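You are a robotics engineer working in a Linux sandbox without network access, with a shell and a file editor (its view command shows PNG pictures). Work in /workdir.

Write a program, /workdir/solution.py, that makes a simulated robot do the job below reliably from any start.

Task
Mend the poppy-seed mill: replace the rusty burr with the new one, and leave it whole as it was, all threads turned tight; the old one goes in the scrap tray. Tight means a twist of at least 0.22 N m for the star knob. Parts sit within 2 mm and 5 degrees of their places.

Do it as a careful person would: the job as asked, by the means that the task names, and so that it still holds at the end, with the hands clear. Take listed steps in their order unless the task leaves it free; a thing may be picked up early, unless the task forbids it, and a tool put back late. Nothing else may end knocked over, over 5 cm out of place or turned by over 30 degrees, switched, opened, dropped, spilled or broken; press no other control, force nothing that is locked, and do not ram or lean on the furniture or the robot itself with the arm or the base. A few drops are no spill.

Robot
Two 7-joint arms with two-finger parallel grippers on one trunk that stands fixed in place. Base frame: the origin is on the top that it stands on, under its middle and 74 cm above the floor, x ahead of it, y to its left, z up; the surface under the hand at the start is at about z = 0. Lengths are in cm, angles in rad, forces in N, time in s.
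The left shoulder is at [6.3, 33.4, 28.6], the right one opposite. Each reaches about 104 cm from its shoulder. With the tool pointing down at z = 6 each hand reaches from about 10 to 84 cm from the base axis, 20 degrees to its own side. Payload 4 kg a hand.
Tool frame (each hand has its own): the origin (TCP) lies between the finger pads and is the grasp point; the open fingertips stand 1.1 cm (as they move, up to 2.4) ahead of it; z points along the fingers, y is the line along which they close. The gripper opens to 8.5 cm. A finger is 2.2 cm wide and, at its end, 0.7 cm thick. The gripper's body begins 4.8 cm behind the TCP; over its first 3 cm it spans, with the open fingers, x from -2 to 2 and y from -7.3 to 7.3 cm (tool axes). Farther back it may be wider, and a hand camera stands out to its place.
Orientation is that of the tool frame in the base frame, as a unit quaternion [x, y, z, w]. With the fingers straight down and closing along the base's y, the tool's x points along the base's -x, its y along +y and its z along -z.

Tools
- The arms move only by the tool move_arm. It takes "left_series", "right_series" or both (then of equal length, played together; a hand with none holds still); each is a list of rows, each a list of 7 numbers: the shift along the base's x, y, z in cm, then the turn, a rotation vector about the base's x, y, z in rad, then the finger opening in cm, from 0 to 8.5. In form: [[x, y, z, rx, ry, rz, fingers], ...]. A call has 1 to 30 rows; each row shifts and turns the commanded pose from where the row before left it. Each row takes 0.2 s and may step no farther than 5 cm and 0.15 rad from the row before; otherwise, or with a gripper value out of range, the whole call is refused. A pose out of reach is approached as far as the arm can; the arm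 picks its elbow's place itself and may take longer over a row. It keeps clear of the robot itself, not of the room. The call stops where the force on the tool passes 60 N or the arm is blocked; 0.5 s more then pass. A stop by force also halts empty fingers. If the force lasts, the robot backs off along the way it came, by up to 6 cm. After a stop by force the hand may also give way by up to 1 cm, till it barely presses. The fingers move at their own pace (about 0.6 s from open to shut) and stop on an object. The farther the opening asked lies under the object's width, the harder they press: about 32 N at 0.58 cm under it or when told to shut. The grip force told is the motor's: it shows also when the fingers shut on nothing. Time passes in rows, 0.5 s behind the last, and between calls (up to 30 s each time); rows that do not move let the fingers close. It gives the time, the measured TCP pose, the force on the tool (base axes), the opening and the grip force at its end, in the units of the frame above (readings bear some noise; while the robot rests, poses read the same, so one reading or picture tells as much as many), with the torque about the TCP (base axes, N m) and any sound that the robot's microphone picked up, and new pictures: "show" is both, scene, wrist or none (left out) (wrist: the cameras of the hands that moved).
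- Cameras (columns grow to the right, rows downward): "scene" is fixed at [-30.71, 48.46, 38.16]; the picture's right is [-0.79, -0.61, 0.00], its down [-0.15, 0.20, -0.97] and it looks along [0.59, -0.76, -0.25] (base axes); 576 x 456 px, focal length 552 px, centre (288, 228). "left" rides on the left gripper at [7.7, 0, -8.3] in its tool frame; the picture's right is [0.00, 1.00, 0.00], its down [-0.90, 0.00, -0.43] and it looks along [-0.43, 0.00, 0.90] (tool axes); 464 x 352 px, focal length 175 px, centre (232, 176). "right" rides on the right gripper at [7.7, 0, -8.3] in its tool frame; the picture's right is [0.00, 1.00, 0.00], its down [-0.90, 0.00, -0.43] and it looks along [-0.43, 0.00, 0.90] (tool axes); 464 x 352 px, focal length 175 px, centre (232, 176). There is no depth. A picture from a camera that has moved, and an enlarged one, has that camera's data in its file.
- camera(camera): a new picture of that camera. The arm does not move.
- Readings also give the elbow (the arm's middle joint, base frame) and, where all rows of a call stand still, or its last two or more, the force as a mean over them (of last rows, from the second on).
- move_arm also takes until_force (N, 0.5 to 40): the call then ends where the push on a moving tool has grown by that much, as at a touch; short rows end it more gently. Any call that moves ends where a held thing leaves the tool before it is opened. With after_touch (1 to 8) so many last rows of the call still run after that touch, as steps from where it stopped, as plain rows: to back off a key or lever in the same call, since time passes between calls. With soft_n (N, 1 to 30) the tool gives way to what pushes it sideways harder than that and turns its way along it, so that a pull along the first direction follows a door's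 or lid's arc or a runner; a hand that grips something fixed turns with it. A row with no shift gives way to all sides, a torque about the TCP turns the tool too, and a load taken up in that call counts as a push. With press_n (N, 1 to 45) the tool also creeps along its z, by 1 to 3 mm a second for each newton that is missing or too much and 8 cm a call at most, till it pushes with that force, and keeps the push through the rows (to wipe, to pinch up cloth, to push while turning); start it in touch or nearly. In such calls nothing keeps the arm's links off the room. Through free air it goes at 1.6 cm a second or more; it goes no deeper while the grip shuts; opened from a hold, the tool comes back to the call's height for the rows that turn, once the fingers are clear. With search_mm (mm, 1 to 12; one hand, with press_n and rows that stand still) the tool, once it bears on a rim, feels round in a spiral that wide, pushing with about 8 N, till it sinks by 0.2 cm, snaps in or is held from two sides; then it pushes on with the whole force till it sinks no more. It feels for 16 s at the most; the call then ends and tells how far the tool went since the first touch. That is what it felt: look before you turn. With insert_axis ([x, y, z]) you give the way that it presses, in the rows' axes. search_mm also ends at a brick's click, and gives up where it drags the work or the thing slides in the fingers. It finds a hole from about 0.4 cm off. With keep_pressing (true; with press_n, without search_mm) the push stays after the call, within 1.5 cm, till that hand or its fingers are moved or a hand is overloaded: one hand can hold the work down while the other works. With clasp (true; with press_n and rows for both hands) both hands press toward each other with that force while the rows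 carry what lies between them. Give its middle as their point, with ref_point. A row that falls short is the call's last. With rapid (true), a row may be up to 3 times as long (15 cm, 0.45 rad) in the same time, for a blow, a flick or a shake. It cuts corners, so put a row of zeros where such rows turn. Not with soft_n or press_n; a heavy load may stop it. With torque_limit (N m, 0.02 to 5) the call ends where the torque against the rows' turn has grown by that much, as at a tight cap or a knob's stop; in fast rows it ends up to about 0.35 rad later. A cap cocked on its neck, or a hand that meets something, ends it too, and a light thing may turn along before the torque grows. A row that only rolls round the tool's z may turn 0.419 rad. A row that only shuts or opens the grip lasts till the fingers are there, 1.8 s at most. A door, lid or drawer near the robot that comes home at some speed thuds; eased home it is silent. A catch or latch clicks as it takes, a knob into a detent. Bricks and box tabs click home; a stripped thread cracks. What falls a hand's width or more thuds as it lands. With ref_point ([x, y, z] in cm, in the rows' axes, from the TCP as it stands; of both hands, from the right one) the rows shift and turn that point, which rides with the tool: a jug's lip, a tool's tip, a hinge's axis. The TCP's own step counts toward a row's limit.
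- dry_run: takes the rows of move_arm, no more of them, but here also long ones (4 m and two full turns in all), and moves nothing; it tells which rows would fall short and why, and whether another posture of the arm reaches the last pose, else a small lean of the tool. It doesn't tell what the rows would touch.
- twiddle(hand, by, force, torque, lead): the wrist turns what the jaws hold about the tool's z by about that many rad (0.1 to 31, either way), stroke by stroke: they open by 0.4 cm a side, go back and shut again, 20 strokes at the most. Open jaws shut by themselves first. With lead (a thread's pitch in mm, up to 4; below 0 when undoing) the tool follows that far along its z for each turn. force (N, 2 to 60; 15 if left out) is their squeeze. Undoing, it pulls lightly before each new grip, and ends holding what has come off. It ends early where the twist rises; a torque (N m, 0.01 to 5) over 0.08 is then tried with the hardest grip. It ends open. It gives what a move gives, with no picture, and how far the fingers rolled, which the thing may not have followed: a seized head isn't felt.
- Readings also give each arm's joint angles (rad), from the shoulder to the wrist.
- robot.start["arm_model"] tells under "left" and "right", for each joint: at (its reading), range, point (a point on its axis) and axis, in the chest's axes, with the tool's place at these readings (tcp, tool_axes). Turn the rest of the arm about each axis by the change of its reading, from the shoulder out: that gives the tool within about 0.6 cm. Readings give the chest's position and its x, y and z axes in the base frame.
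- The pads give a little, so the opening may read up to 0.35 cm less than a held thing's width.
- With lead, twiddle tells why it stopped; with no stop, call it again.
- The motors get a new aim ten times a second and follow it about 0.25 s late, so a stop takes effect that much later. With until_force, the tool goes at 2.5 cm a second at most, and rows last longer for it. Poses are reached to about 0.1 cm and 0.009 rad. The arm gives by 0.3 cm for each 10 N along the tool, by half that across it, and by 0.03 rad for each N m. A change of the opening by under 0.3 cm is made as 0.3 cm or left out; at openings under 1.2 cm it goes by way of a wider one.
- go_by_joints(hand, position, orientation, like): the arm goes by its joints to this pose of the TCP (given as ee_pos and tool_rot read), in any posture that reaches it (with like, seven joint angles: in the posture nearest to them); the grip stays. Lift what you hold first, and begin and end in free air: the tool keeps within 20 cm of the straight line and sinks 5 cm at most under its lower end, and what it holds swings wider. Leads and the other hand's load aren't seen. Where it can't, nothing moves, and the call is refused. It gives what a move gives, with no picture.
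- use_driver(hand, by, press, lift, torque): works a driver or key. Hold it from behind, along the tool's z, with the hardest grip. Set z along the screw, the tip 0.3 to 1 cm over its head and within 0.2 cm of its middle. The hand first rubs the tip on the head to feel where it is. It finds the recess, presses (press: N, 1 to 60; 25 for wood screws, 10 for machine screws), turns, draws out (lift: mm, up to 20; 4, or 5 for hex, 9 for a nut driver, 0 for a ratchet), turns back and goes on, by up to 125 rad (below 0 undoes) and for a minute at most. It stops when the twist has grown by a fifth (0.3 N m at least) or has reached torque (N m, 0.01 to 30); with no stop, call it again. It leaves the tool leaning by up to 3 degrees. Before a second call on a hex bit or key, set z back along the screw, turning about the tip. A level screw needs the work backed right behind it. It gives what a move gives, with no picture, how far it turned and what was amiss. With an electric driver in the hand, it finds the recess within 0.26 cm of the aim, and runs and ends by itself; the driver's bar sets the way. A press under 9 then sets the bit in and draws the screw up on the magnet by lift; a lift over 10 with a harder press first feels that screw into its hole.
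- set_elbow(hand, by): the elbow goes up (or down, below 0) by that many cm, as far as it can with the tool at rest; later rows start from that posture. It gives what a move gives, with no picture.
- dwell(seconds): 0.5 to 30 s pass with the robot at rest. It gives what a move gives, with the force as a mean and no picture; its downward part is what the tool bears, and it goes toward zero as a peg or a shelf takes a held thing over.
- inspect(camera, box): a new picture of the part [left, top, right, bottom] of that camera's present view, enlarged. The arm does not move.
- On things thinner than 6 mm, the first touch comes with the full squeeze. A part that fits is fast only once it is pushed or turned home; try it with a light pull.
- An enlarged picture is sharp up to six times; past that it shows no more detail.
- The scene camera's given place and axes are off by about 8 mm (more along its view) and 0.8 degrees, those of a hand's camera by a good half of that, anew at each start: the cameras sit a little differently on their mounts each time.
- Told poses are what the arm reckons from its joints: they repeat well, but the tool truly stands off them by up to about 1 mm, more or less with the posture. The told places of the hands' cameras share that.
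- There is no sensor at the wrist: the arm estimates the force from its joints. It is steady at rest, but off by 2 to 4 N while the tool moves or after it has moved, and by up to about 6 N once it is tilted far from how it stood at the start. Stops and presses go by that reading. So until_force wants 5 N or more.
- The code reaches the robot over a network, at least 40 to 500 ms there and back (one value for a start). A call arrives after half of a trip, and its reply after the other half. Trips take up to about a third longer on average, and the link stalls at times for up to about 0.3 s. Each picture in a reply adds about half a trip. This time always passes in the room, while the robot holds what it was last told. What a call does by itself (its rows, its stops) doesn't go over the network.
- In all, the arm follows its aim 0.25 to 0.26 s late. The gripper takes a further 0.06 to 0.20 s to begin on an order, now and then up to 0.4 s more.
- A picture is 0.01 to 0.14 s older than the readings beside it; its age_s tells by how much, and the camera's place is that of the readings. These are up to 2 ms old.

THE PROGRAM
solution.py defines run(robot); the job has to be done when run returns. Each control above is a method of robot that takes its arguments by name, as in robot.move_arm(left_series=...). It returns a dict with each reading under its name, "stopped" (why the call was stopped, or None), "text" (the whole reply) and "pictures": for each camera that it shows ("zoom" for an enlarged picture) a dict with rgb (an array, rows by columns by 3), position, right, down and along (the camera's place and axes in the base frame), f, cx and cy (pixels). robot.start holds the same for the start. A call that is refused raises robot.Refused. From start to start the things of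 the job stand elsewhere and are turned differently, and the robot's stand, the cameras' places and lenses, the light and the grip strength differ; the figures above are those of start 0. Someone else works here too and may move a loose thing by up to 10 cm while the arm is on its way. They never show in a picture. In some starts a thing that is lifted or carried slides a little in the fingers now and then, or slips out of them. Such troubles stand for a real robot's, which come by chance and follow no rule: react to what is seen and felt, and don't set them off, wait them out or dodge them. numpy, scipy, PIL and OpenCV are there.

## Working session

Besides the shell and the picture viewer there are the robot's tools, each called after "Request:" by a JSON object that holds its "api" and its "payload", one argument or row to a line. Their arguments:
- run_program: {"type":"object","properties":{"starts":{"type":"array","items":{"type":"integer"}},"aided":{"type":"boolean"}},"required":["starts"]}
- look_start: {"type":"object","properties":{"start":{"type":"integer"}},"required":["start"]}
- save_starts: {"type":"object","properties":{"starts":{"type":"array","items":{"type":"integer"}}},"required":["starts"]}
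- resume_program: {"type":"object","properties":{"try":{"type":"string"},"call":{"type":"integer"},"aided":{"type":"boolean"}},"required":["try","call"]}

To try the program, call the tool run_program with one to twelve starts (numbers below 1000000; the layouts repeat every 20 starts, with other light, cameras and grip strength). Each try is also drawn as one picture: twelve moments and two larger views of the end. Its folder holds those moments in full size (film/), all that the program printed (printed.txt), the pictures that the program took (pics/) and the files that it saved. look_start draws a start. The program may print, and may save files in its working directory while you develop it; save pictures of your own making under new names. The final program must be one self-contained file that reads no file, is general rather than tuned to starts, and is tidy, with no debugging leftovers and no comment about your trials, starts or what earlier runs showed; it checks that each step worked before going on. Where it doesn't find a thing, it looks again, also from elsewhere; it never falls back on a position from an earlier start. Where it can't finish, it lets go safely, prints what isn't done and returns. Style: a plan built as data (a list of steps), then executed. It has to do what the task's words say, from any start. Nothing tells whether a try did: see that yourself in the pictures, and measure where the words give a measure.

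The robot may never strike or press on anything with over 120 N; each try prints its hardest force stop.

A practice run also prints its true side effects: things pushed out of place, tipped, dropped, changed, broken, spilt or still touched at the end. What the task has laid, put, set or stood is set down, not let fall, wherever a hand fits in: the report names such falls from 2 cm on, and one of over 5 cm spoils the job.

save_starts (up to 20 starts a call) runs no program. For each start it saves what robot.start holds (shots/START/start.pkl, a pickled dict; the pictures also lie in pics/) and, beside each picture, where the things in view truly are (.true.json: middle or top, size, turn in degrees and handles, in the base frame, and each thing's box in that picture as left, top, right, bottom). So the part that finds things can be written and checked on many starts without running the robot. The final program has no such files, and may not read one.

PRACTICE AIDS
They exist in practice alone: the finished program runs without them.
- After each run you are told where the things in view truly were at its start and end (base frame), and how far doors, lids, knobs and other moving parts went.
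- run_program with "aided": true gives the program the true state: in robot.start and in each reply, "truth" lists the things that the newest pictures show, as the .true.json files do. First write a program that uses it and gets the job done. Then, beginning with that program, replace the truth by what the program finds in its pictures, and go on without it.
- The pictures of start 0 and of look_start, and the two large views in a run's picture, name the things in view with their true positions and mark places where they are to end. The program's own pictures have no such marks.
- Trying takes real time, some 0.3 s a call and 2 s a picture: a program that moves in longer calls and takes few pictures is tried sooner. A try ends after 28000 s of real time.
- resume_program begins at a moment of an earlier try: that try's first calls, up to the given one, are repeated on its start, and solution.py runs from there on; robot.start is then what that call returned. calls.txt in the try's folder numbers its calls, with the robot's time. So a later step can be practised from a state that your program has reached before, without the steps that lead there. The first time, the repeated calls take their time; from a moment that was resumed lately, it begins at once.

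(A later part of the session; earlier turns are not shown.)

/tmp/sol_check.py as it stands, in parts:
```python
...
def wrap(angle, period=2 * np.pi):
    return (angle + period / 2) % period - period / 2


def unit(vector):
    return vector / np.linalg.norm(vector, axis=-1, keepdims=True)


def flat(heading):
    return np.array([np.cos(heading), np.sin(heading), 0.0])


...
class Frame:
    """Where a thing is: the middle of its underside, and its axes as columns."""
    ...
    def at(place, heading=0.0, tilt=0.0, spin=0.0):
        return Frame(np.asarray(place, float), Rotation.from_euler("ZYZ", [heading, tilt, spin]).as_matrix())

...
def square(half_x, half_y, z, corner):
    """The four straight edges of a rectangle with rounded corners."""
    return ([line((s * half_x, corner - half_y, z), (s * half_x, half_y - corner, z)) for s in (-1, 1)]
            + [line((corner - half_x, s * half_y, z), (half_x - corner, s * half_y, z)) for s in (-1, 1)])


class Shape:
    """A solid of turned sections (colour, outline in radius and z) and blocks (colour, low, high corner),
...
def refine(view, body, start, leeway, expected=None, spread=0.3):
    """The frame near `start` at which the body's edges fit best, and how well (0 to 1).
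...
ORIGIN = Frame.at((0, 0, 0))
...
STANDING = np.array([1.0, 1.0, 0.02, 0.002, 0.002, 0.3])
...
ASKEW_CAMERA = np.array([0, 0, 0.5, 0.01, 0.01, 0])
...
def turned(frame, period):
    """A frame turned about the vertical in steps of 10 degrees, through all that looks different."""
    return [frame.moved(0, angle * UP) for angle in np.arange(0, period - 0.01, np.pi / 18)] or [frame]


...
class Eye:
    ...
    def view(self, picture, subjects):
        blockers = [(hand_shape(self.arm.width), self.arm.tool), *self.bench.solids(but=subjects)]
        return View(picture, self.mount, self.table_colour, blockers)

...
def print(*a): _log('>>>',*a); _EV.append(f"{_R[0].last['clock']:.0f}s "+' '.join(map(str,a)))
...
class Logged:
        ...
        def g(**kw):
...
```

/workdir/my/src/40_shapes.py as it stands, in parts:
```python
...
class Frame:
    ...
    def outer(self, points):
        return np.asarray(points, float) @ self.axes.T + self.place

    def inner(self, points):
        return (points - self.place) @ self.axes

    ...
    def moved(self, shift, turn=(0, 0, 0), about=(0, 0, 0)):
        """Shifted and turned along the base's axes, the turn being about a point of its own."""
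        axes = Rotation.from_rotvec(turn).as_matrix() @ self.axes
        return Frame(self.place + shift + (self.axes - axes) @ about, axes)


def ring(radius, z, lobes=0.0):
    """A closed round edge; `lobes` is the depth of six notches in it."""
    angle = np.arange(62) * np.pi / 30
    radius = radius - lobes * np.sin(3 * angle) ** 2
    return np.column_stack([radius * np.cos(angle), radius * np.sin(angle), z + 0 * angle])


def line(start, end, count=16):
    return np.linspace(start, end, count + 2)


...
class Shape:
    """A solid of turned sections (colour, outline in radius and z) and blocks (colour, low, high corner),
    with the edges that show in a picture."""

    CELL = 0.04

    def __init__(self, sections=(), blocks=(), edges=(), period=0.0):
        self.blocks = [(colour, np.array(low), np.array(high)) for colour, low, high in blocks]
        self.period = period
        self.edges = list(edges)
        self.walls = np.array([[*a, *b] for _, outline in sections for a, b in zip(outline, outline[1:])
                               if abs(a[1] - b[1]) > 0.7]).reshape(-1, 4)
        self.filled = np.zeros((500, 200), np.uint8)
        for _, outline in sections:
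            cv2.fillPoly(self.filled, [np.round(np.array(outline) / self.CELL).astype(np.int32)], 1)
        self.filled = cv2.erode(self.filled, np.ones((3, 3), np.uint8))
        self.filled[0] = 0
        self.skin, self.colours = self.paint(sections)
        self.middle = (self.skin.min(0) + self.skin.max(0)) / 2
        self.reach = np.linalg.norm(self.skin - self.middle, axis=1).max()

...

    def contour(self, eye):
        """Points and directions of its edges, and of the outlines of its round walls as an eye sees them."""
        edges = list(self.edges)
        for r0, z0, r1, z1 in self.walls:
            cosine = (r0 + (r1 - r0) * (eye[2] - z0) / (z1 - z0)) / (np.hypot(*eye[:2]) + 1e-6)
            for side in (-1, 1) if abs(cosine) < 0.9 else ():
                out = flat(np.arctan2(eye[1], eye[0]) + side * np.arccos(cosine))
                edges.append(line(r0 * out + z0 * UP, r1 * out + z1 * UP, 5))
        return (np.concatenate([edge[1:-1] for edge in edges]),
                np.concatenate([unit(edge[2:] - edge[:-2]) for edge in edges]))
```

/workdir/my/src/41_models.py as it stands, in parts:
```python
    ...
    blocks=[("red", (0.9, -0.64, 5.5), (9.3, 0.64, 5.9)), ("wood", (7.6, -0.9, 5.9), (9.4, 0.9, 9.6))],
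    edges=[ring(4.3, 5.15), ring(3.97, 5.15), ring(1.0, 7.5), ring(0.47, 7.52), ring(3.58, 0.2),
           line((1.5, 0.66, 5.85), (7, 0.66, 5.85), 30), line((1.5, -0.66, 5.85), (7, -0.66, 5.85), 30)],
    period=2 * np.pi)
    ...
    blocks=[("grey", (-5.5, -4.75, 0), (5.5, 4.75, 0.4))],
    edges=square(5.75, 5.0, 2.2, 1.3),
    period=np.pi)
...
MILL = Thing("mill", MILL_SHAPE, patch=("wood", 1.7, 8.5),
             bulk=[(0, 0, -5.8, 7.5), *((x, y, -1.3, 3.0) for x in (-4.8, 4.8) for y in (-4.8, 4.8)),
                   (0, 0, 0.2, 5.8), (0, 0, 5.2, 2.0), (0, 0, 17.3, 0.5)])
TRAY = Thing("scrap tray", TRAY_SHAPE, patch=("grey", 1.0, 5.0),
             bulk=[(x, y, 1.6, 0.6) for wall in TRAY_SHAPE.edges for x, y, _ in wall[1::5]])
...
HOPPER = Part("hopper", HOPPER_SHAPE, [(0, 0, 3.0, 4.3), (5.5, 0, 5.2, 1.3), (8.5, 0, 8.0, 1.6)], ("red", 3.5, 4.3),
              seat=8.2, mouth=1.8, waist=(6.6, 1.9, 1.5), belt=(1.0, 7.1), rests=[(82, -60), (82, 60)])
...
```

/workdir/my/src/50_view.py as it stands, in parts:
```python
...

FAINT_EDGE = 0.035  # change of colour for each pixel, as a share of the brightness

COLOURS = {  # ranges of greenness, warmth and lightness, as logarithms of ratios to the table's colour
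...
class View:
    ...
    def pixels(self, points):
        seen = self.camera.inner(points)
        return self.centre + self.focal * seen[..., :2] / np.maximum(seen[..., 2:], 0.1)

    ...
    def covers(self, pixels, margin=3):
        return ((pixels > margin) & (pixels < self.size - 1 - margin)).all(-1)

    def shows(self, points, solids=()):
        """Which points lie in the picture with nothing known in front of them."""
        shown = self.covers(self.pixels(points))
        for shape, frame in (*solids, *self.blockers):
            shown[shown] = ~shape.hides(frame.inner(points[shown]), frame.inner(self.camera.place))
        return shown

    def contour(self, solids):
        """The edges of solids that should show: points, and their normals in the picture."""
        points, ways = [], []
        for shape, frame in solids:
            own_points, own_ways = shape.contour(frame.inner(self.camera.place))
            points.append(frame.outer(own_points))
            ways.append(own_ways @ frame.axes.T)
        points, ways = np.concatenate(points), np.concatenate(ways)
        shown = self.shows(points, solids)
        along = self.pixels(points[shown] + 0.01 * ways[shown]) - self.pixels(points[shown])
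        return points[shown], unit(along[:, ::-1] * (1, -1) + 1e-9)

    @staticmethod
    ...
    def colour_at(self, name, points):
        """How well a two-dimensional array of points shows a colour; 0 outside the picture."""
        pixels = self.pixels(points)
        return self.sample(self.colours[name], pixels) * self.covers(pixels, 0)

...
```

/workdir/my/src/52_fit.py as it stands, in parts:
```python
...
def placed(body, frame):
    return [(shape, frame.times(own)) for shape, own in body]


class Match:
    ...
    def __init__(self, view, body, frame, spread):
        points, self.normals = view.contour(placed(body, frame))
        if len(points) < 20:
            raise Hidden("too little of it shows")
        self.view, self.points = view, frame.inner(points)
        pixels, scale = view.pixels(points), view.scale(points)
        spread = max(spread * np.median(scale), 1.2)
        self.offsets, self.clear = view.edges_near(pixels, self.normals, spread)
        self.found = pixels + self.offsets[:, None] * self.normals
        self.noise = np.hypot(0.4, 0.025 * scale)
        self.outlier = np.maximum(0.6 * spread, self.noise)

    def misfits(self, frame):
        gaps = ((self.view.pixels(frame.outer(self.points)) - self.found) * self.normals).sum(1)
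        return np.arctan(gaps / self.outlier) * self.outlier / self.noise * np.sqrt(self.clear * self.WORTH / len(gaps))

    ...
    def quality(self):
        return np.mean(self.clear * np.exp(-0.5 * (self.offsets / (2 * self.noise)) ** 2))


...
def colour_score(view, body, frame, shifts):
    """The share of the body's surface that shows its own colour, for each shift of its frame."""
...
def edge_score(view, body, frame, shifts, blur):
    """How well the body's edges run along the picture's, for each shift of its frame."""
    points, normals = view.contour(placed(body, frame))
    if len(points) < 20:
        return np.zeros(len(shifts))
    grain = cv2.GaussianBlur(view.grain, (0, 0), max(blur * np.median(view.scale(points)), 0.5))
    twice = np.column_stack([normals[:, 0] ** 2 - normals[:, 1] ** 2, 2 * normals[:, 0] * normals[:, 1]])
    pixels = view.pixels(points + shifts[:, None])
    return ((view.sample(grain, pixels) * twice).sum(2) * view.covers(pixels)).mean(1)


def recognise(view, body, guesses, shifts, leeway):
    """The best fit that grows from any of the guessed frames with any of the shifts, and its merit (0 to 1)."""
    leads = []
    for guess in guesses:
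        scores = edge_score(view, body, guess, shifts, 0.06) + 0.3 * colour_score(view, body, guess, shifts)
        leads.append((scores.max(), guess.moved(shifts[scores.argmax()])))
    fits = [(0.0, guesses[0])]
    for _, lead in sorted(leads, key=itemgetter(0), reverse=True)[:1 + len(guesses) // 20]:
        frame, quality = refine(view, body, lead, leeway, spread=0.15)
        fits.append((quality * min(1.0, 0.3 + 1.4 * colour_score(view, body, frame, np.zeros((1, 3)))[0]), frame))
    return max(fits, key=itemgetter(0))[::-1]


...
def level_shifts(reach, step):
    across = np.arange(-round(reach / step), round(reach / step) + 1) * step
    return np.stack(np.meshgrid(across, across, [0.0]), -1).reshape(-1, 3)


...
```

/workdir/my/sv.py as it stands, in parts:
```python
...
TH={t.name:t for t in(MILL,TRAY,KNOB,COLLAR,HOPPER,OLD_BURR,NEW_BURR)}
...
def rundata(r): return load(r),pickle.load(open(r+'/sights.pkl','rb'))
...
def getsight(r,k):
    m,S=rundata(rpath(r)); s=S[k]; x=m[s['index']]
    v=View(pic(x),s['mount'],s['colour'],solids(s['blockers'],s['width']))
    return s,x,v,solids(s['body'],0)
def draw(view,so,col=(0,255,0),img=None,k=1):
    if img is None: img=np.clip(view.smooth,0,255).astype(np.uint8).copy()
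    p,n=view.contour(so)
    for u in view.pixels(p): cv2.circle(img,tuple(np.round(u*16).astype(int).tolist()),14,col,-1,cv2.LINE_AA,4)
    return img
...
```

View /tmp/b.png

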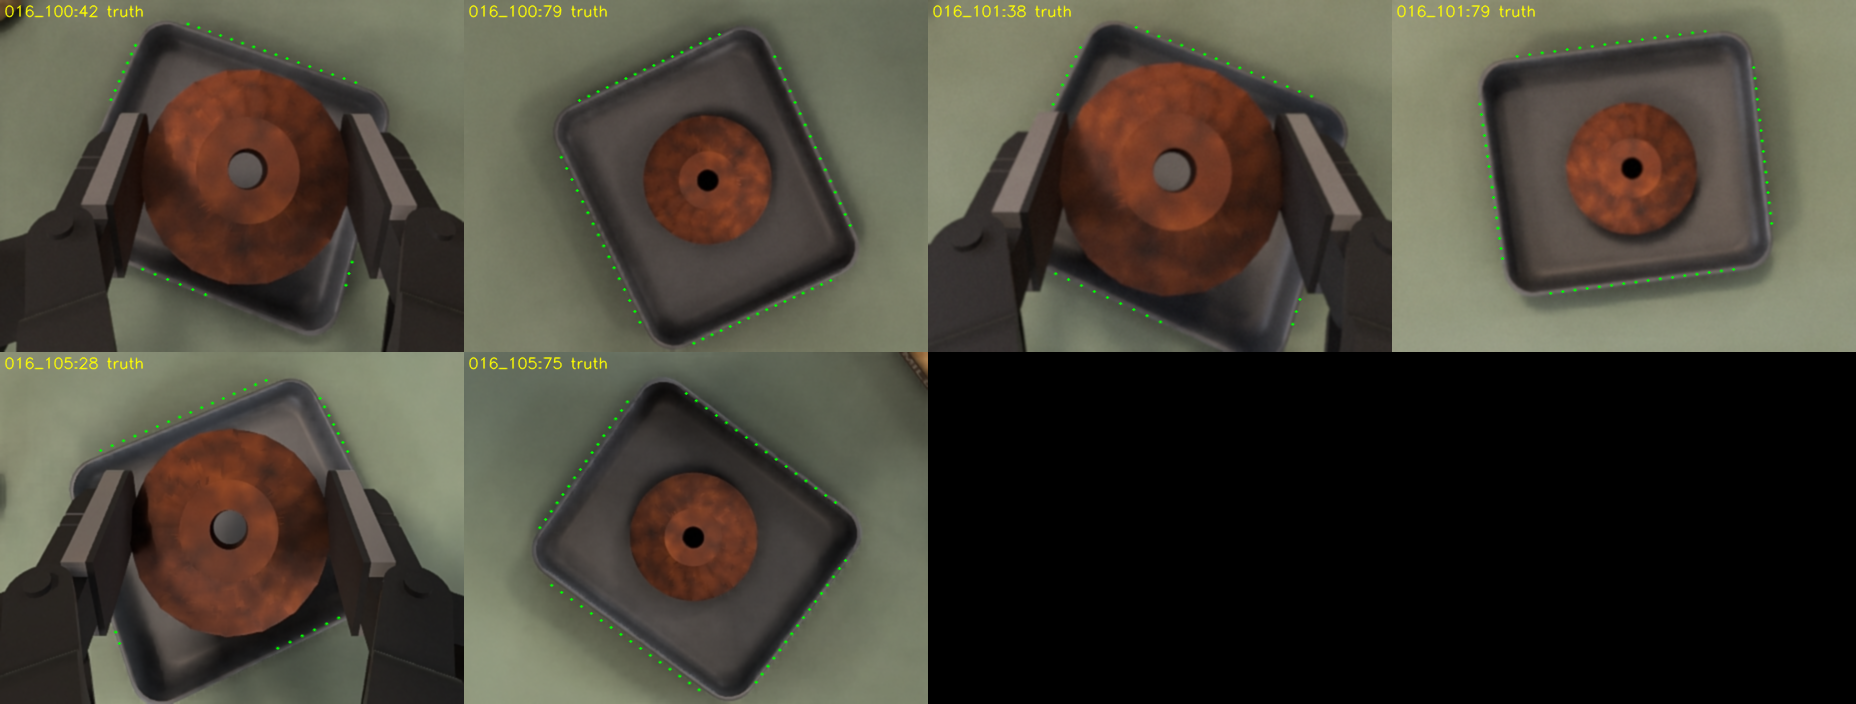

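```bash
cd /workdir; cat > /tmp/t1.py <<'E'
import sys; sys.path.insert(0,'/workdir/my')
from sv import *
V=[]
for r,k in (('016_100',42),('016_100',79),('016_101',38),('016_101',79),('016_105',28),('016_105',75),('016_110',52)):
    s,x,v,body=getsight(r,k); t=s['truth'] or x['known']['scrap tray']; V.append((v,Frame.at((*t['centre'][:2],0),np.radians(t['yaw']))))
for z in (2.2,2.0):
  for d in (0,0.1,0.15,0.2,0.25,0.3):
    sh=Shape(blocks=[("grey", (-5.5, -4.75, 0), (5.5, 4.75, 0.4))],edges=square(5.75-d, 5.0-d, z, 1.3),period=np.pi)
    R=[refine(v,[(sh,ORIGIN)],f,STANDING,spread=0.1) for v,f in V]
    print(z,d,np.round([q for _,q in R],2),np.round([np.linalg.norm(g.place-f.place) for (g,_),(v,f) in zip(R,V)],2))
E
python3 /tmp/t1.py; cat my/fake.py | head -120
```

```text
2.2 0 [0.54 0.68 0.61 0.69 0.6  0.57 0.94] [0.07 0.08 0.19 0.11 0.13 0.09 0.13]
2.2 0.1 [0.77 0.91 0.77 0.89 0.85 0.88 0.94] [0.12 0.06 0.11 0.04 0.13 0.12 0.04]
2.2 0.15 [0.84 0.75 0.91 0.75 0.7  0.82 0.94] [0.06 0.05 0.03 0.04 0.05 0.17 0.09]
2.2 0.2 [0.95 0.95 0.91 0.96 0.66 0.86 0.94] [0.08 0.07 0.03 0.08 0.07 0.08 0.16]
2.2 0.25 [0.69 0.56 0.63 0.56 0.64 0.63 0.56] [0.05 0.05 0.09 0.02 0.01 0.02 0.07]
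2.2 0.3 [0.66 0.51 0.71 0.52 0.75 0.71 0.42] [0.1  0.14 0.16 0.08 0.02 0.09 0.04]
2.0 0 [0.62 0.69 0.7  0.59 0.84 0.58 0.66] [0.13 0.09 0.16 0.1  0.16 0.07 0.12]
2.0 0.1 [0.84 0.93 0.93 0.88 0.7  0.9  0.65] [0.05 0.06 0.03 0.04 0.04 0.12 0.2 ]
2.0 0.15 [0.95 0.95 0.88 0.95 0.71 0.81 0.65] [0.07 0.07 0.03 0.08 0.08 0.1  0.14]
2.0 0.2 [0.67 0.75 0.64 0.74 0.67 0.75 0.66] [0.06 0.1  0.1  0.12 0.05 0.04 0.1 ]
2.0 0.25 [0.65 0.49 0.7  0.5  0.74 0.69 0.64] [0.12 0.08 0.17 0.05 0.03 0.09 0.03]
2.0 0.3 [0.66 0.59 0.63 0.54 0.68 0.62 0.66] [0.17 0.18 0.25 0.12 0.12 0.08 0.08]
"""kinematic stand-in for the robot + truth stub for the eye: tests logic and planner on all layouts"""
import sys,glob,pickle,json,time,os
src=''.join(open(f).read() for f in sorted(glob.glob('/workdir/my/src/*.py')))
fn='/tmp/all_%d.py'%os.getpid(); open(fn,'w').write(src); exec(compile(src,fn,'exec'))
class Refused(Exception): pass
class Fake:
    Refused=Refused
    def __init__(s,n,seed=0,drop=None):
        s.start=st=pickle.load(open(f'/workdir/shots/{n}/start.pkl','rb')); T={}
        for c in('scene','left','right'): T.update({t['name']:t for t in json.load(open(f'/workdir/shots/{n}/pics/000_{c}.true.json'))['things']})
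        s.T=T; s.rng=np.random.default_rng(seed); s.drop=drop; s.carried=0
        s.ch={h:Chain(st['arm_model'][h],np.array(st['chest position'])) for h in('left','right')}
        s.q={h:np.array(st[h+'_joint angles']) for h in s.ch}
        s.tool={h:Frame(np.array(st[h+'_ee_pos']),Rotation.from_quat(st[h+'_tool_rot']).as_matrix()) for h in s.ch}
        s.w={h:8.5 for h in s.ch}; s.held=None; s.t=0; s.notes=[]; s.minmargin=9; s.gbj=0; s.used=set()
        fr=lambda t:Frame.at(np.array(t['centre'])*[1,1,0],np.radians(t['yaw']))
        M=fr(T['poppy-seed mill base'])
        tray=fr(T['scrap tray']) if 'scrap tray' in T else Frame.at(np.array(T['scrap']['top'])*[1,1,0],np.radians(T['scrap']['yaw']))
        s.F={MILL:M,TRAY:tray,NEW_BURR:fr(T['new burr'])}
        for p in(OLD_BURR,HOPPER,COLLAR,KNOB): s.F[p]=Frame.at(M.place+p.seat*UP,M.heading+np.radians(35))
        s.hex=s.rng.uniform(0,1); s.tw=0; s.caught=False
        h=np.zeros(ROOM_SHAPE[:2],int); L=T.get('leaflet',dict(centre=[60,-35,0],yaw=90)); d=CELLS-L['centre'][:2]; a=np.radians(L['yaw'])
        h[(abs(d@[np.cos(a),np.sin(a)])<21.5)&(abs(d@[-np.sin(a),np.cos(a)])<10)]=27
        h[(abs(CELLS[...,0]-25)<8)&(CELLS[...,1]>26)&(CELLS[...,1]<60)]=4
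        for c in ((0,0),(6.3,33.4),(6.3,-33.4)): h[np.linalg.norm(CELLS-c,axis=-1)<6]=10
        h[(CELLS[...,0]<-4)|(CELLS[...,0]>72)|(CELLS[...,1]<-58)]=27
        s.tops=h
    def reply(s,stopped=None):
        r={'stopped':stopped}
        for h in s.ch:
            r.update({h+'_joint angles':s.q[h].copy(),h+'_ee_pos':s.tool[h].place,h+'_tool_rot':Rotation.from_matrix(s.tool[h].axes).as_quat(),h+'_ft_force':[0,0,0],h+'_gripper_width':s.w[h],h+'_finger_force':32 if s.held and s.held[0]==h else 0})
        return r
    def onsp(s,f): return np.hypot(*(f.place-s.F[MILL].place)[:2])<0.6
    def floor(s,p,f):
        if s.onsp(f):
            if p is KNOB: return 17.8
            if p is NEW_BURR and abs(wrap(f.heading-s.hex,np.pi/3))>0.1 and s.F[p].place[2]>7.3: return 7.55
            return p.seat
        return 0.4 if np.hypot(*(f.place-s.F[TRAY].place)[:2])<4 else 0
    def fingers(s,h,o):
        if s.held and s.held[0]==h:
            if o>0:
                p=s.held[1]; f=s.F[p]; s.held=None; s.w[h]=o; s.notes+=[(p.name[:6],*f.place[:2].round().astype(int).tolist())]*int(f.place[2]<.3 and f.tilt<.1)
                if 0.01<f.tilt<0.9: s.F[p]=Frame.at((*f.place[:2],0),f.heading)
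                elif f.tilt>0.9: s.F[p]=[g for g in toppled(p,f.place,0) if abs(g.tilt-np.radians(p.rests[0][0] if p is HOPPER else 90))<.1][3]
            return
        s.w[h]=o
        if o==0:
            c=[(np.linalg.norm(f.outer(p.waist[0]*UP if f.tilt<.3 else p.belt[0]*UP)-s.tool[h].outer((0,0,1.2))),p) for p,f in s.F.items() if isinstance(p,Part)]
            d,p=min(c,key=lambda x:x[0])
            if d<1.5: s.held=(h,p,s.tool[h].inverse().times(s.F[p])); s.w[h]=grip_width(p,s.F[p]); s.used.add(h)
    def setq(s,h,t):
        q,_=s.ch[h].step(s.q[h][None],pose_of(t.place,t.axes)[None]); q=q[0]; m=np.minimum(q-s.ch[h].low,s.ch[h].high-q)
        if m.min()<s.minmargin: s.minmargin=m.min(); s.minj=(h,int(m.argmin())+1,round(s.t))
        s.q[h]=q; s.tool[h]=t
    def move_arm(s,left_series=None,right_series=None,until_force=None,press_n=None,**k):
        h='left' if left_series else 'right'; rows=np.array(left_series or right_series); assert len(rows)<=30; s.t+=1
        for r in rows:
            assert np.linalg.norm(r[:3])<=5 and np.linalg.norm(r[3:6])<=0.15 and 0<=r[6]<=8.5,r
            s.t+=0.2; s.fingers(h,r[6]); t=s.tool[h].moved(r[:3]-(0.5*UP if press_n else 0),r[3:6]); stop=None
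            if s.held and s.held[0]==h:
                _,p,g=s.held; f=t.times(g); low=f.outer(p.shape.skin)[:,2].min(); fl=s.floor(p,f)
                if p is KNOB and press_n: s.caught=True
                if p is KNOB and s.caught: t=t.moved((fl-low)*UP)
                elif low<fl-0.01: t=t.moved((fl-low)*UP); stop='touch' if until_force else None
                s.F[p]=t.times(g); s.carried+=np.linalg.norm(r[:3])
                if s.drop and s.carried>s.drop and low>3:
                    s.drop=None; s.held=None; s.w[h]=0; stop='the held thing left the tool'
                    for _ in range(100):
                        xy=(f.place+s.rng.normal(0,8,3))*[1,1,0]
                        if all(np.hypot(*(xy-g.place)[:2])>q.patch[2]*1.2+p.patch[2] for q,g in s.F.items() if q is not p) and s.tops[tuple((xy[:2]-ROOM_CORNER[:2]).astype(int))]==0 and np.hypot(*xy[:2])>9: break
                    G=toppled(p,xy,0); s.F[p]=G[s.rng.integers(len(G))] if s.rng.random()<.8 else Frame.at(xy)
                    s.notes.append(('drop',p.name,xy.round().tolist(),round(np.degrees(s.F[p].tilt))))
            s.setq(h,t)
            if stop: return s.reply(stop)
        return s.reply()
    def twiddle(s,hand,by,**k):
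        s.t+=55; s.tw+=1
        if s.tw%3: s.w[hand]=5.0; return s.reply()
        if by<0:
            s.F[KNOB]=s.F[KNOB].moved(0.8*UP); s.tool[hand]=s.tool[hand].moved(0.8*UP); s.fingers(hand,0); return s.reply('it has come off its thread and is still held')
        s.F[KNOB]=Frame.at(s.F[MILL].place+17*UP); return s.reply('the twist at the wrist rose to the torque asked for')
    def go_by_joints(s,hand,position,orientation,like):
        s.t+=8; s.gbj+=1; s.q[hand]=np.array(like); s.tool[hand]=Frame(np.array(position),Rotation.from_quat(orientation).as_matrix())
        assert np.linalg.norm(s.ch[hand].forward(s.q[hand][None])[0][0]-position)<0.1
        return s.reply()
    def dwell(s,seconds): s.t+=seconds; return s.reply()
def _true(self,thing):
    R=self.arm.robot; f=R.F[thing]; R.t+=0.5
    c=self.arm if R.held and R.held[1] is thing else MILL if isinstance(thing,Part) and R.onsp(f) else None
    return Sighting(0.9,f,c)
def _over(self): self.bench.tops=np.minimum(self.bench.tops,self.arm.robot.tops)
Eye.sight_loose=Eye.sight_held=Eye.sight_threaded=Eye.scan=_true; Eye.overview=_over
def _cal(self,s): self.calibrated=True; self.arm.robot.notes.append(('cal',self.arm.name[0],len(s)))
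Eye.calibrate=_cal
if __name__=='__main__':
    for a in sys.argv[1:]:
        n,_,seed=a.partition(':'); t0=time.time()
        R=Fake(int(n),int(seed or 0),np.random.default_rng(int(seed)+100*int(n)).uniform(10,350) if seed else None)
        out=[]; print=lambda *a: out.append(' '.join(map(str,a)))
        run(R); del print
        print(a,'sim',round(R.t),'cpu',round(time.time()-t0),'gbj',R.gbj,'margin',round(R.minmargin,2),R.minj,R.notes,out,flush=True)
```

```bash
cd /workdir; cp -r my/src my/old/src_016; python3 - <<'E'
import re
def sub(f,a,b):
    p='/workdir/my/src/'+f; s=open(p).read(); assert s.count(a)==1,(f,a,s.count(a)); open(p,'w').write(s.replace(a,b))
sub('40_shapes.py','''    with the edges that show in a picture."""''','''    with the edges that show in a picture. Those of its `handle` are sought only when it is looked for alone."""''')
sub('40_shapes.py','edges=(), period=0.0):','edges=(), handle=(), period=0.0):')
sub('40_shapes.py','self.edges = list(edges)\n        self.walls','self.edges, self.handle = edges, handle\n        self.walls')
sub('40_shapes.py','''    def contour(self, eye):
        """Points and directions of its edges, and of the outlines of its round walls as an eye sees them."""
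        edges = list(self.edges)
''','''    def contour(self, eye, alone):
        """Points on its edges and on the outlines of its round walls as an eye sees them, and the steps between."""
        edges = [*self.edges, *self.handle * alone]
''')
sub('40_shapes.py','np.concatenate([unit(edge[2:] - edge[:-2]) for edge in edges]))','np.concatenate([(edge[2:] - edge[:-2]) / 2 for edge in edges]))')
sub('41_models.py','''ring(3.58, 0.2),
           line((1.5, 0.66, 5.85), (7, 0.66, 5.85), 30), line((1.5, -0.66, 5.85), (7, -0.66, 5.85), 30)],''','''ring(3.58, 0.2)],
    handle=[line((1.5, y, 5.85), (7, y, 5.85), 30) for y in (-0.66, 0.66)],''')
sub('41_models.py','square(5.75, 5.0, 2.2, 1.3)','square(5.57, 4.82, 2.2, 1.1)')
sub('50_view.py','''        """The edges of solids that should show: points, and their normals in the picture."""
        points, ways = [], []
        for shape, frame in solids:
            own_points, own_ways = shape.contour(frame.inner(self.camera.place))
            points.append(frame.outer(own_points))
            ways.append(own_ways @ frame.axes.T)
        points, ways = np.concatenate(points), np.concatenate(ways)
        shown = self.shows(points, solids)
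        along = self.pixels(points[shown] + 0.01 * ways[shown]) - self.pixels(points[shown])
        return points[shown], unit(along[:, ::-1] * (1, -1) + 1e-9)
''','''        """The edges of solids that should show: points, their normals in the picture, and their shares of the length."""
        points, steps = [], []
        for shape, frame in solids:
            own_points, own_steps = shape.contour(frame.inner(self.camera.place), alone=len(solids) == 1)
            points.append(frame.outer(own_points))
            steps.append(own_steps @ frame.axes.T)
        points, steps = np.concatenate(points), np.concatenate(steps)
        shown = self.shows(points, solids)
        along = self.pixels(points[shown] + 0.01 * steps[shown]) - self.pixels(points[shown]) + 1e-9
        lengths = np.linalg.norm(along, axis=1) ** WP
        return points[shown], unit(along[:, ::-1] * (1, -1)), lengths / lengths.sum()
''')
sub('50_view.py','FAINT_EDGE = ','WP=1.0\nFAINT_EDGE = ')
sub('52_fit.py','points, self.normals = view.contour','points, self.normals, self.shares = view.contour')
sub('52_fit.py','np.sqrt(self.clear * self.WORTH / len(gaps))','np.sqrt(self.clear * self.WORTH * self.shares)')
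sub('52_fit.py','return np.mean(self.clear * np.exp(-0.5 * (self.offsets / (2 * self.noise)) ** 2))','return self.shares @ (self.clear * np.exp(-0.5 * (self.offsets / (2 * self.noise)) ** 2))')
sub('52_fit.py','points, normals = view.contour(placed','points, normals, shares = view.contour(placed')
sub('52_fit.py','* view.covers(pixels)).mean(1)','* view.covers(pixels)) @ shares')
sub('52_fit.py','''    leads = []
    for guess in guesses:
        scores = edge_score(view, body, guess, shifts, 0.06) + 0.3 * colour_score(view, body, guess, shifts)
        leads.append((scores.max(), guess.moved(shifts[scores.argmax()])))
    fits = [(0.0, guesses[0])]
    for _, lead in sorted(leads, key=itemgetter(0), reverse=True)[:1 + len(guesses) // 20]:
        frame, quality = refine(view, body, lead, leeway, spread=0.15)
        fits.append((quality * min(1.0, 0.3 + 1.4 * colour_score(view, body, frame, np.zeros((1, 3)))[0]), frame))
    return max(fits, key=itemgetter(0))[::-1]
''','''    scores = np.array([edge_score(view, body, guess, shifts, 0.06) + 0.3 * colour_score(view, body, guess, shifts)
                       for guess in guesses])
    fits = []
    for _ in range(3 + len(guesses) // 30):
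        guess, shift = np.unravel_index(scores.argmax(), scores.shape)
        scores[guess, np.linalg.norm(shifts - shifts[shift], axis=1) < 0.3] = -1
        frame, quality = refine(view, body, guesses[guess].moved(shifts[shift]), leeway, spread=0.15)
        fits.append((frame, quality * min(1.0, 0.3 + 1.4 * colour_score(view, body, frame, np.zeros((1, 3)))[0])))
    return max(fits, key=itemgetter(1))


def table_score(view, body, frame):
    """The share of bare table just outside the body's outline; where known things hide the table, it counts half."""
    points, eye = np.concatenate([own.outer(shape.skin) for shape, own in placed(body, frame)]), view.camera.place
    shadow = eye + (points - eye) * eye[2] / np.maximum(eye[2] - points[:, 2:], 1.0)
    outward = np.array([flat(angle) for angle in np.arange(48) * np.pi / 24])
    band = (shadow.mean(0) + outward * (((shadow - shadow.mean(0)) @ outward.T).max(0)[:, None] + 0.5)) * (1, 1, 0)
    return np.where(view.shows(band), view.colour_at("table", band[None])[0], 0.5).mean()
''')
E
sed -i 's/p,n=view.contour(so)/p=view.contour(so)[0]/' my/sv.py
cat > my/ev.py <<'E'
"""replay stored sights with the current sources: python3 my/ev.py WP runs..."""
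import sys; sys.path.insert(0,'/workdir/my')
import sv; from sv import *
import collections, multiprocessing as mp
HT={'mill':17.8,'new burr':2.8,'rusty burr':2.8,'hopper':9.6,'brass collar':1.2,'star knob':2.5,'scrap tray':2.2}
def one(a):
    r,k=a; s,x,v,body=getsight(r,k); th=TH[s['thing']]; t=s['truth'] or (x['known'].get('scrap tray') if th is TRAY else None)
    G=[Frame(*g) for g in s['guesses']]; lee=s['leeway']+(0 if s['cal'] else ASKEW_CAMERA)
    if t is None: return None
    y=np.radians(t['yaw']); c=np.array(t['centre'],float); true=c-[0,0,HT[th.name]/2]-(2.62*flat(y) if th is HOPPER else 0)
    if s['carrier']=='mill': G=[Frame.at((*g.place[:2],th.seat),g.heading) for g in G]
    if th is MILL and len(G)==1: G=[Frame.at(G[0].place,y+0.03)]
    if th is TRAY and len(G)==1: G=[Frame.at(G[0].place,y+0.03)]
    f,m=recognise(v,body,G,s['shifts'],lee)
    if len(G)>1 and s['carrier']=='loose' and th.shape.period and f.tilt<.3: f,m=max((f,m),recognise(v,body,turned(f,th.shape.period),level_shifts(0.2,0.1),lee),key=itemgetter(1))
    ts=table_score(v,body,f) if s['carrier']=='loose' else 1
    if t.get('tilt',0)>15: e=f.outer(th.shape.middle)-c; ok=np.hypot(*e[:2])<1.5 and abs(np.degrees(f.tilt)-t['tilt'])<15; kind='T'
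    else: e=f.place-true; ok=np.linalg.norm(e)<2 and f.tilt<.3; kind=''
    dy=np.degrees(wrap(f.heading-y,th.shape.period)) if th.shape.period else 0
    return (th.name+kind,s['carrier'],s['cal']),ok,m,ts,np.hypot(*e[:2]),e[2],dy,f'{r[-3:]}:{k}'
if __name__=='__main__':
    sv.WP=float(sys.argv[1])
    jobs=[(r,k) for r in sys.argv[2:] for k in range(len(rundata(r)[1]))]
    R=[x for x in mp.Pool(2).map(one,jobs,8) if x]; pickle.dump(R,open('/tmp/ev.pkl','wb'))
    for key in sorted({x[0] for x in R}):
        T=[x for x in R if x[0]==key and x[1]]; F=sorted([x for x in R if x[0]==key and not x[1]],key=lambda x:-x[2])
        a=np.array([x[2:7] for x in T]).reshape(-1,5); P=lambda c,q: np.percentile(c,q).round(2).tolist() if len(c) else ''
        print(*key,len(T),'m',P(a[:,0],[0,10,50]),'tb',P(a[:,1],[0,50]),'lat',P(a[:,2],[50,90,100]),'z',P(a[:,3],[0,50,100]),'yaw',P(abs(a[:,4]),[50,100]),'F',[(round(float(x[2]),2),round(float(x[3]),2),x[7]) for x in F[:3]])
E
time OMP_NUM_THREADS=1 python3 my/ev.py 1 runs/016_*
```

```text
brass collar hand True 14 m [0.87, 0.88, 0.93] tb [1.0, 1.0] lat [0.04, 0.09, 0.11] z [-0.03, 0.04, 0.13] yaw [0.0, 0.0] F []
brass collar loose True 12 m [0.68, 0.72, 0.89] tb [0.77, 1.0] lat [0.06, 0.12, 0.3] z [-0.0, 0.0, 0.01] yaw [0.0, 0.0] F [(0.34, 0.55, '102:37'), (0.28, 0.47, '102:38'), (0.27, 0.54, '102:39')]
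brass collar mill True 9 m [0.83, 0.84, 0.91] tb [1.0, 1.0] lat [0.05, 0.08, 0.1] z [0.03, 0.06, 0.24] yaw [0.0, 0.0] F [(0.13, 1.0, '102:35')]
hopper hand True 15 m [0.72, 0.81, 0.85] tb [1.0, 1.0] lat [0.09, 0.15, 0.2] z [-0.04, 0.04, 0.31] yaw [0.21, 0.8] F []
hopper loose True 15 m [0.71, 0.82, 0.85] tb [0.72, 0.9] lat [0.06, 0.12, 0.15] z [-0.01, 0.0, 0.01] yaw [0.12, 0.52] F []
hopper mill False 6 m [0.66, 0.66, 0.69] tb [1.0, 1.0] lat [0.47, 0.59, 0.63] z [-0.67, 0.44, 1.03] yaw [0.24, 0.61] F []
hopper mill True 10 m [0.75, 0.77, 0.82] tb [1.0, 1.0] lat [0.1, 0.17, 0.19] z [-0.05, 0.12, 0.47] yaw [0.24, 1.56] F [(0.04, 1.0, '101:50')]
mill loose False 42 m [0.44, 0.6, 0.73] tb [0.62, 0.91] lat [0.58, 0.75, 0.82] z [-0.73, -0.08, 0.78] yaw [0.39, 4.51] F [(0.78, 0.53, '101:1'), (0.65, 0.54, '100:0'), (0.44, 0.57, '103:0')]
mill loose True 68 m [0.48, 0.58, 0.76] tb [0.72, 0.88] lat [0.08, 0.18, 0.26] z [-0.01, -0.0, 0.01] yaw [0.12, 0.74] F [(0.51, 0.53, '102:24'), (0.25, 0.5, '102:47'), (0.16, 0.52, '102:26')]
new burr hand True 11 m [0.86, 0.88, 0.91] tb [1.0, 1.0] lat [0.12, 0.17, 0.18] z [-0.09, -0.03, 0.02] yaw [0.0, 0.0] F []
new burr loose False 7 m [0.16, 0.42, 0.69] tb [0.77, 1.0] lat [0.47, 1.04, 1.58] z [-0.07, 0.06, 0.46] yaw [0.0, 0.0] F [(0.57, 0.74, '101:7'), (0.38, 0.31, '110:9'), (0.38, 0.68, '100:15')]
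new burr loose True 9 m [0.64, 0.69, 0.8] tb [0.85, 0.97] lat [0.11, 0.14, 0.14] z [-0.0, 0.0, 0.01] yaw [0.0, 0.0] F []
new burr mill True 5 m [0.86, 0.87, 0.9] tb [1.0, 1.0] lat [0.18, 0.19, 0.19] z [0.0, 0.04, 0.06] yaw [0.0, 0.0] F [(0.22, 1.0, '105:38')]
rusty burr hand True 16 m [0.72, 0.84, 0.88] tb [1.0, 1.0] lat [0.06, 0.09, 0.11] z [-0.09, 0.01, 0.32] yaw [0.0, 0.0] F []
rusty burr loose True 38 m [0.55, 0.59, 0.88] tb [0.5, 1.0] lat [0.08, 0.12, 0.14] z [-0.0, 0.0, 0.01] yaw [0.0, 0.0] F [(0.9, 0.59, '110:43'), (0.75, 0.5, '110:44'), (0.68, 0.42, '110:45')]
rusty burr mill True 6 m [0.86, 0.86, 0.88] tb [1.0, 1.0] lat [0.09, 0.18, 0.2] z [-0.01, 0.02, 0.29] yaw [0.0, 0.0] F [(0.16, 1.0, '110:41'), (0.14, 1.0, '103:45')]
rusty burrT hand True 5 m [0.6, 0.64, 0.7] tb [1.0, 1.0] lat [0.29, 0.96, 1.39] z [-0.04, 0.01, 0.48] yaw [0.0, 0.0] F [(0.48, 1.0, '110:51')]
rusty burrT loose True 12 m [0.71, 0.77, 0.81] tb [0.0, 0.81] lat [0.07, 0.19, 0.24] z [-0.2, 0.02, 0.13] yaw [0.0, 0.0] F [(0.47, 0.8, '110:71'), (0.47, 0.17, '110:78'), (0.45, 0.85, '110:54')]
rusty burrT mill True 0 m  tb  lat  z  yaw  F [(0.18, 1.0, '110:53'), (0.17, 1.0, '110:65'), (0.16, 1.0, '110:77')]
scrap tray loose False 7 m [0.56, 0.64, 0.72] tb [0.61, 0.73] lat [0.69, 1.59, 1.81] z [-0.71, 0.24, 0.49] yaw [0.51, 3.73] F [(0.67, 0.61, '103:5'), (0.63, 0.38, '102:5'), (0.63, 0.44, '100:5')]
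scrap tray loose True 9 m [0.0, 0.63, 0.95] tb [0.5, 0.63] lat [0.12, 0.36, 0.63] z [-0.02, -0.0, 0.01] yaw [0.26, 1.77] F [(0.96, 0.37, '110:39'), (0.47, 0.72, '110:60'), (0.46, 0.35, '110:50')]
star knob hand True 12 m [0.83, 0.83, 0.87] tb [1.0, 1.0] lat [0.05, 0.11, 0.14] z [-0.05, 0.04, 0.25] yaw [0.44, 1.31] F []
star knob loose True 12 m [0.67, 0.73, 0.8] tb [0.85, 1.0] lat [0.07, 0.1, 0.1] z [-0.05, -0.05, -0.04] yaw [0.11, 0.62] F []
star knob mill False 6 m [0.43, 0.47, 0.73] tb [1.0, 1.0] lat [0.47, 0.47, 0.47] z [-0.54, -0.01, 0.15] yaw [0.33, 14.48] F []
star knob mill True 15 m [0.79, 0.82, 0.84] tb [1.0, 1.0] lat [0.05, 0.08, 0.11] z [-0.0, 0.07, 0.35] yaw [0.15, 0.53] F []
real	2m8.530s
user	4m11.137s
sys	0m2.101s
```

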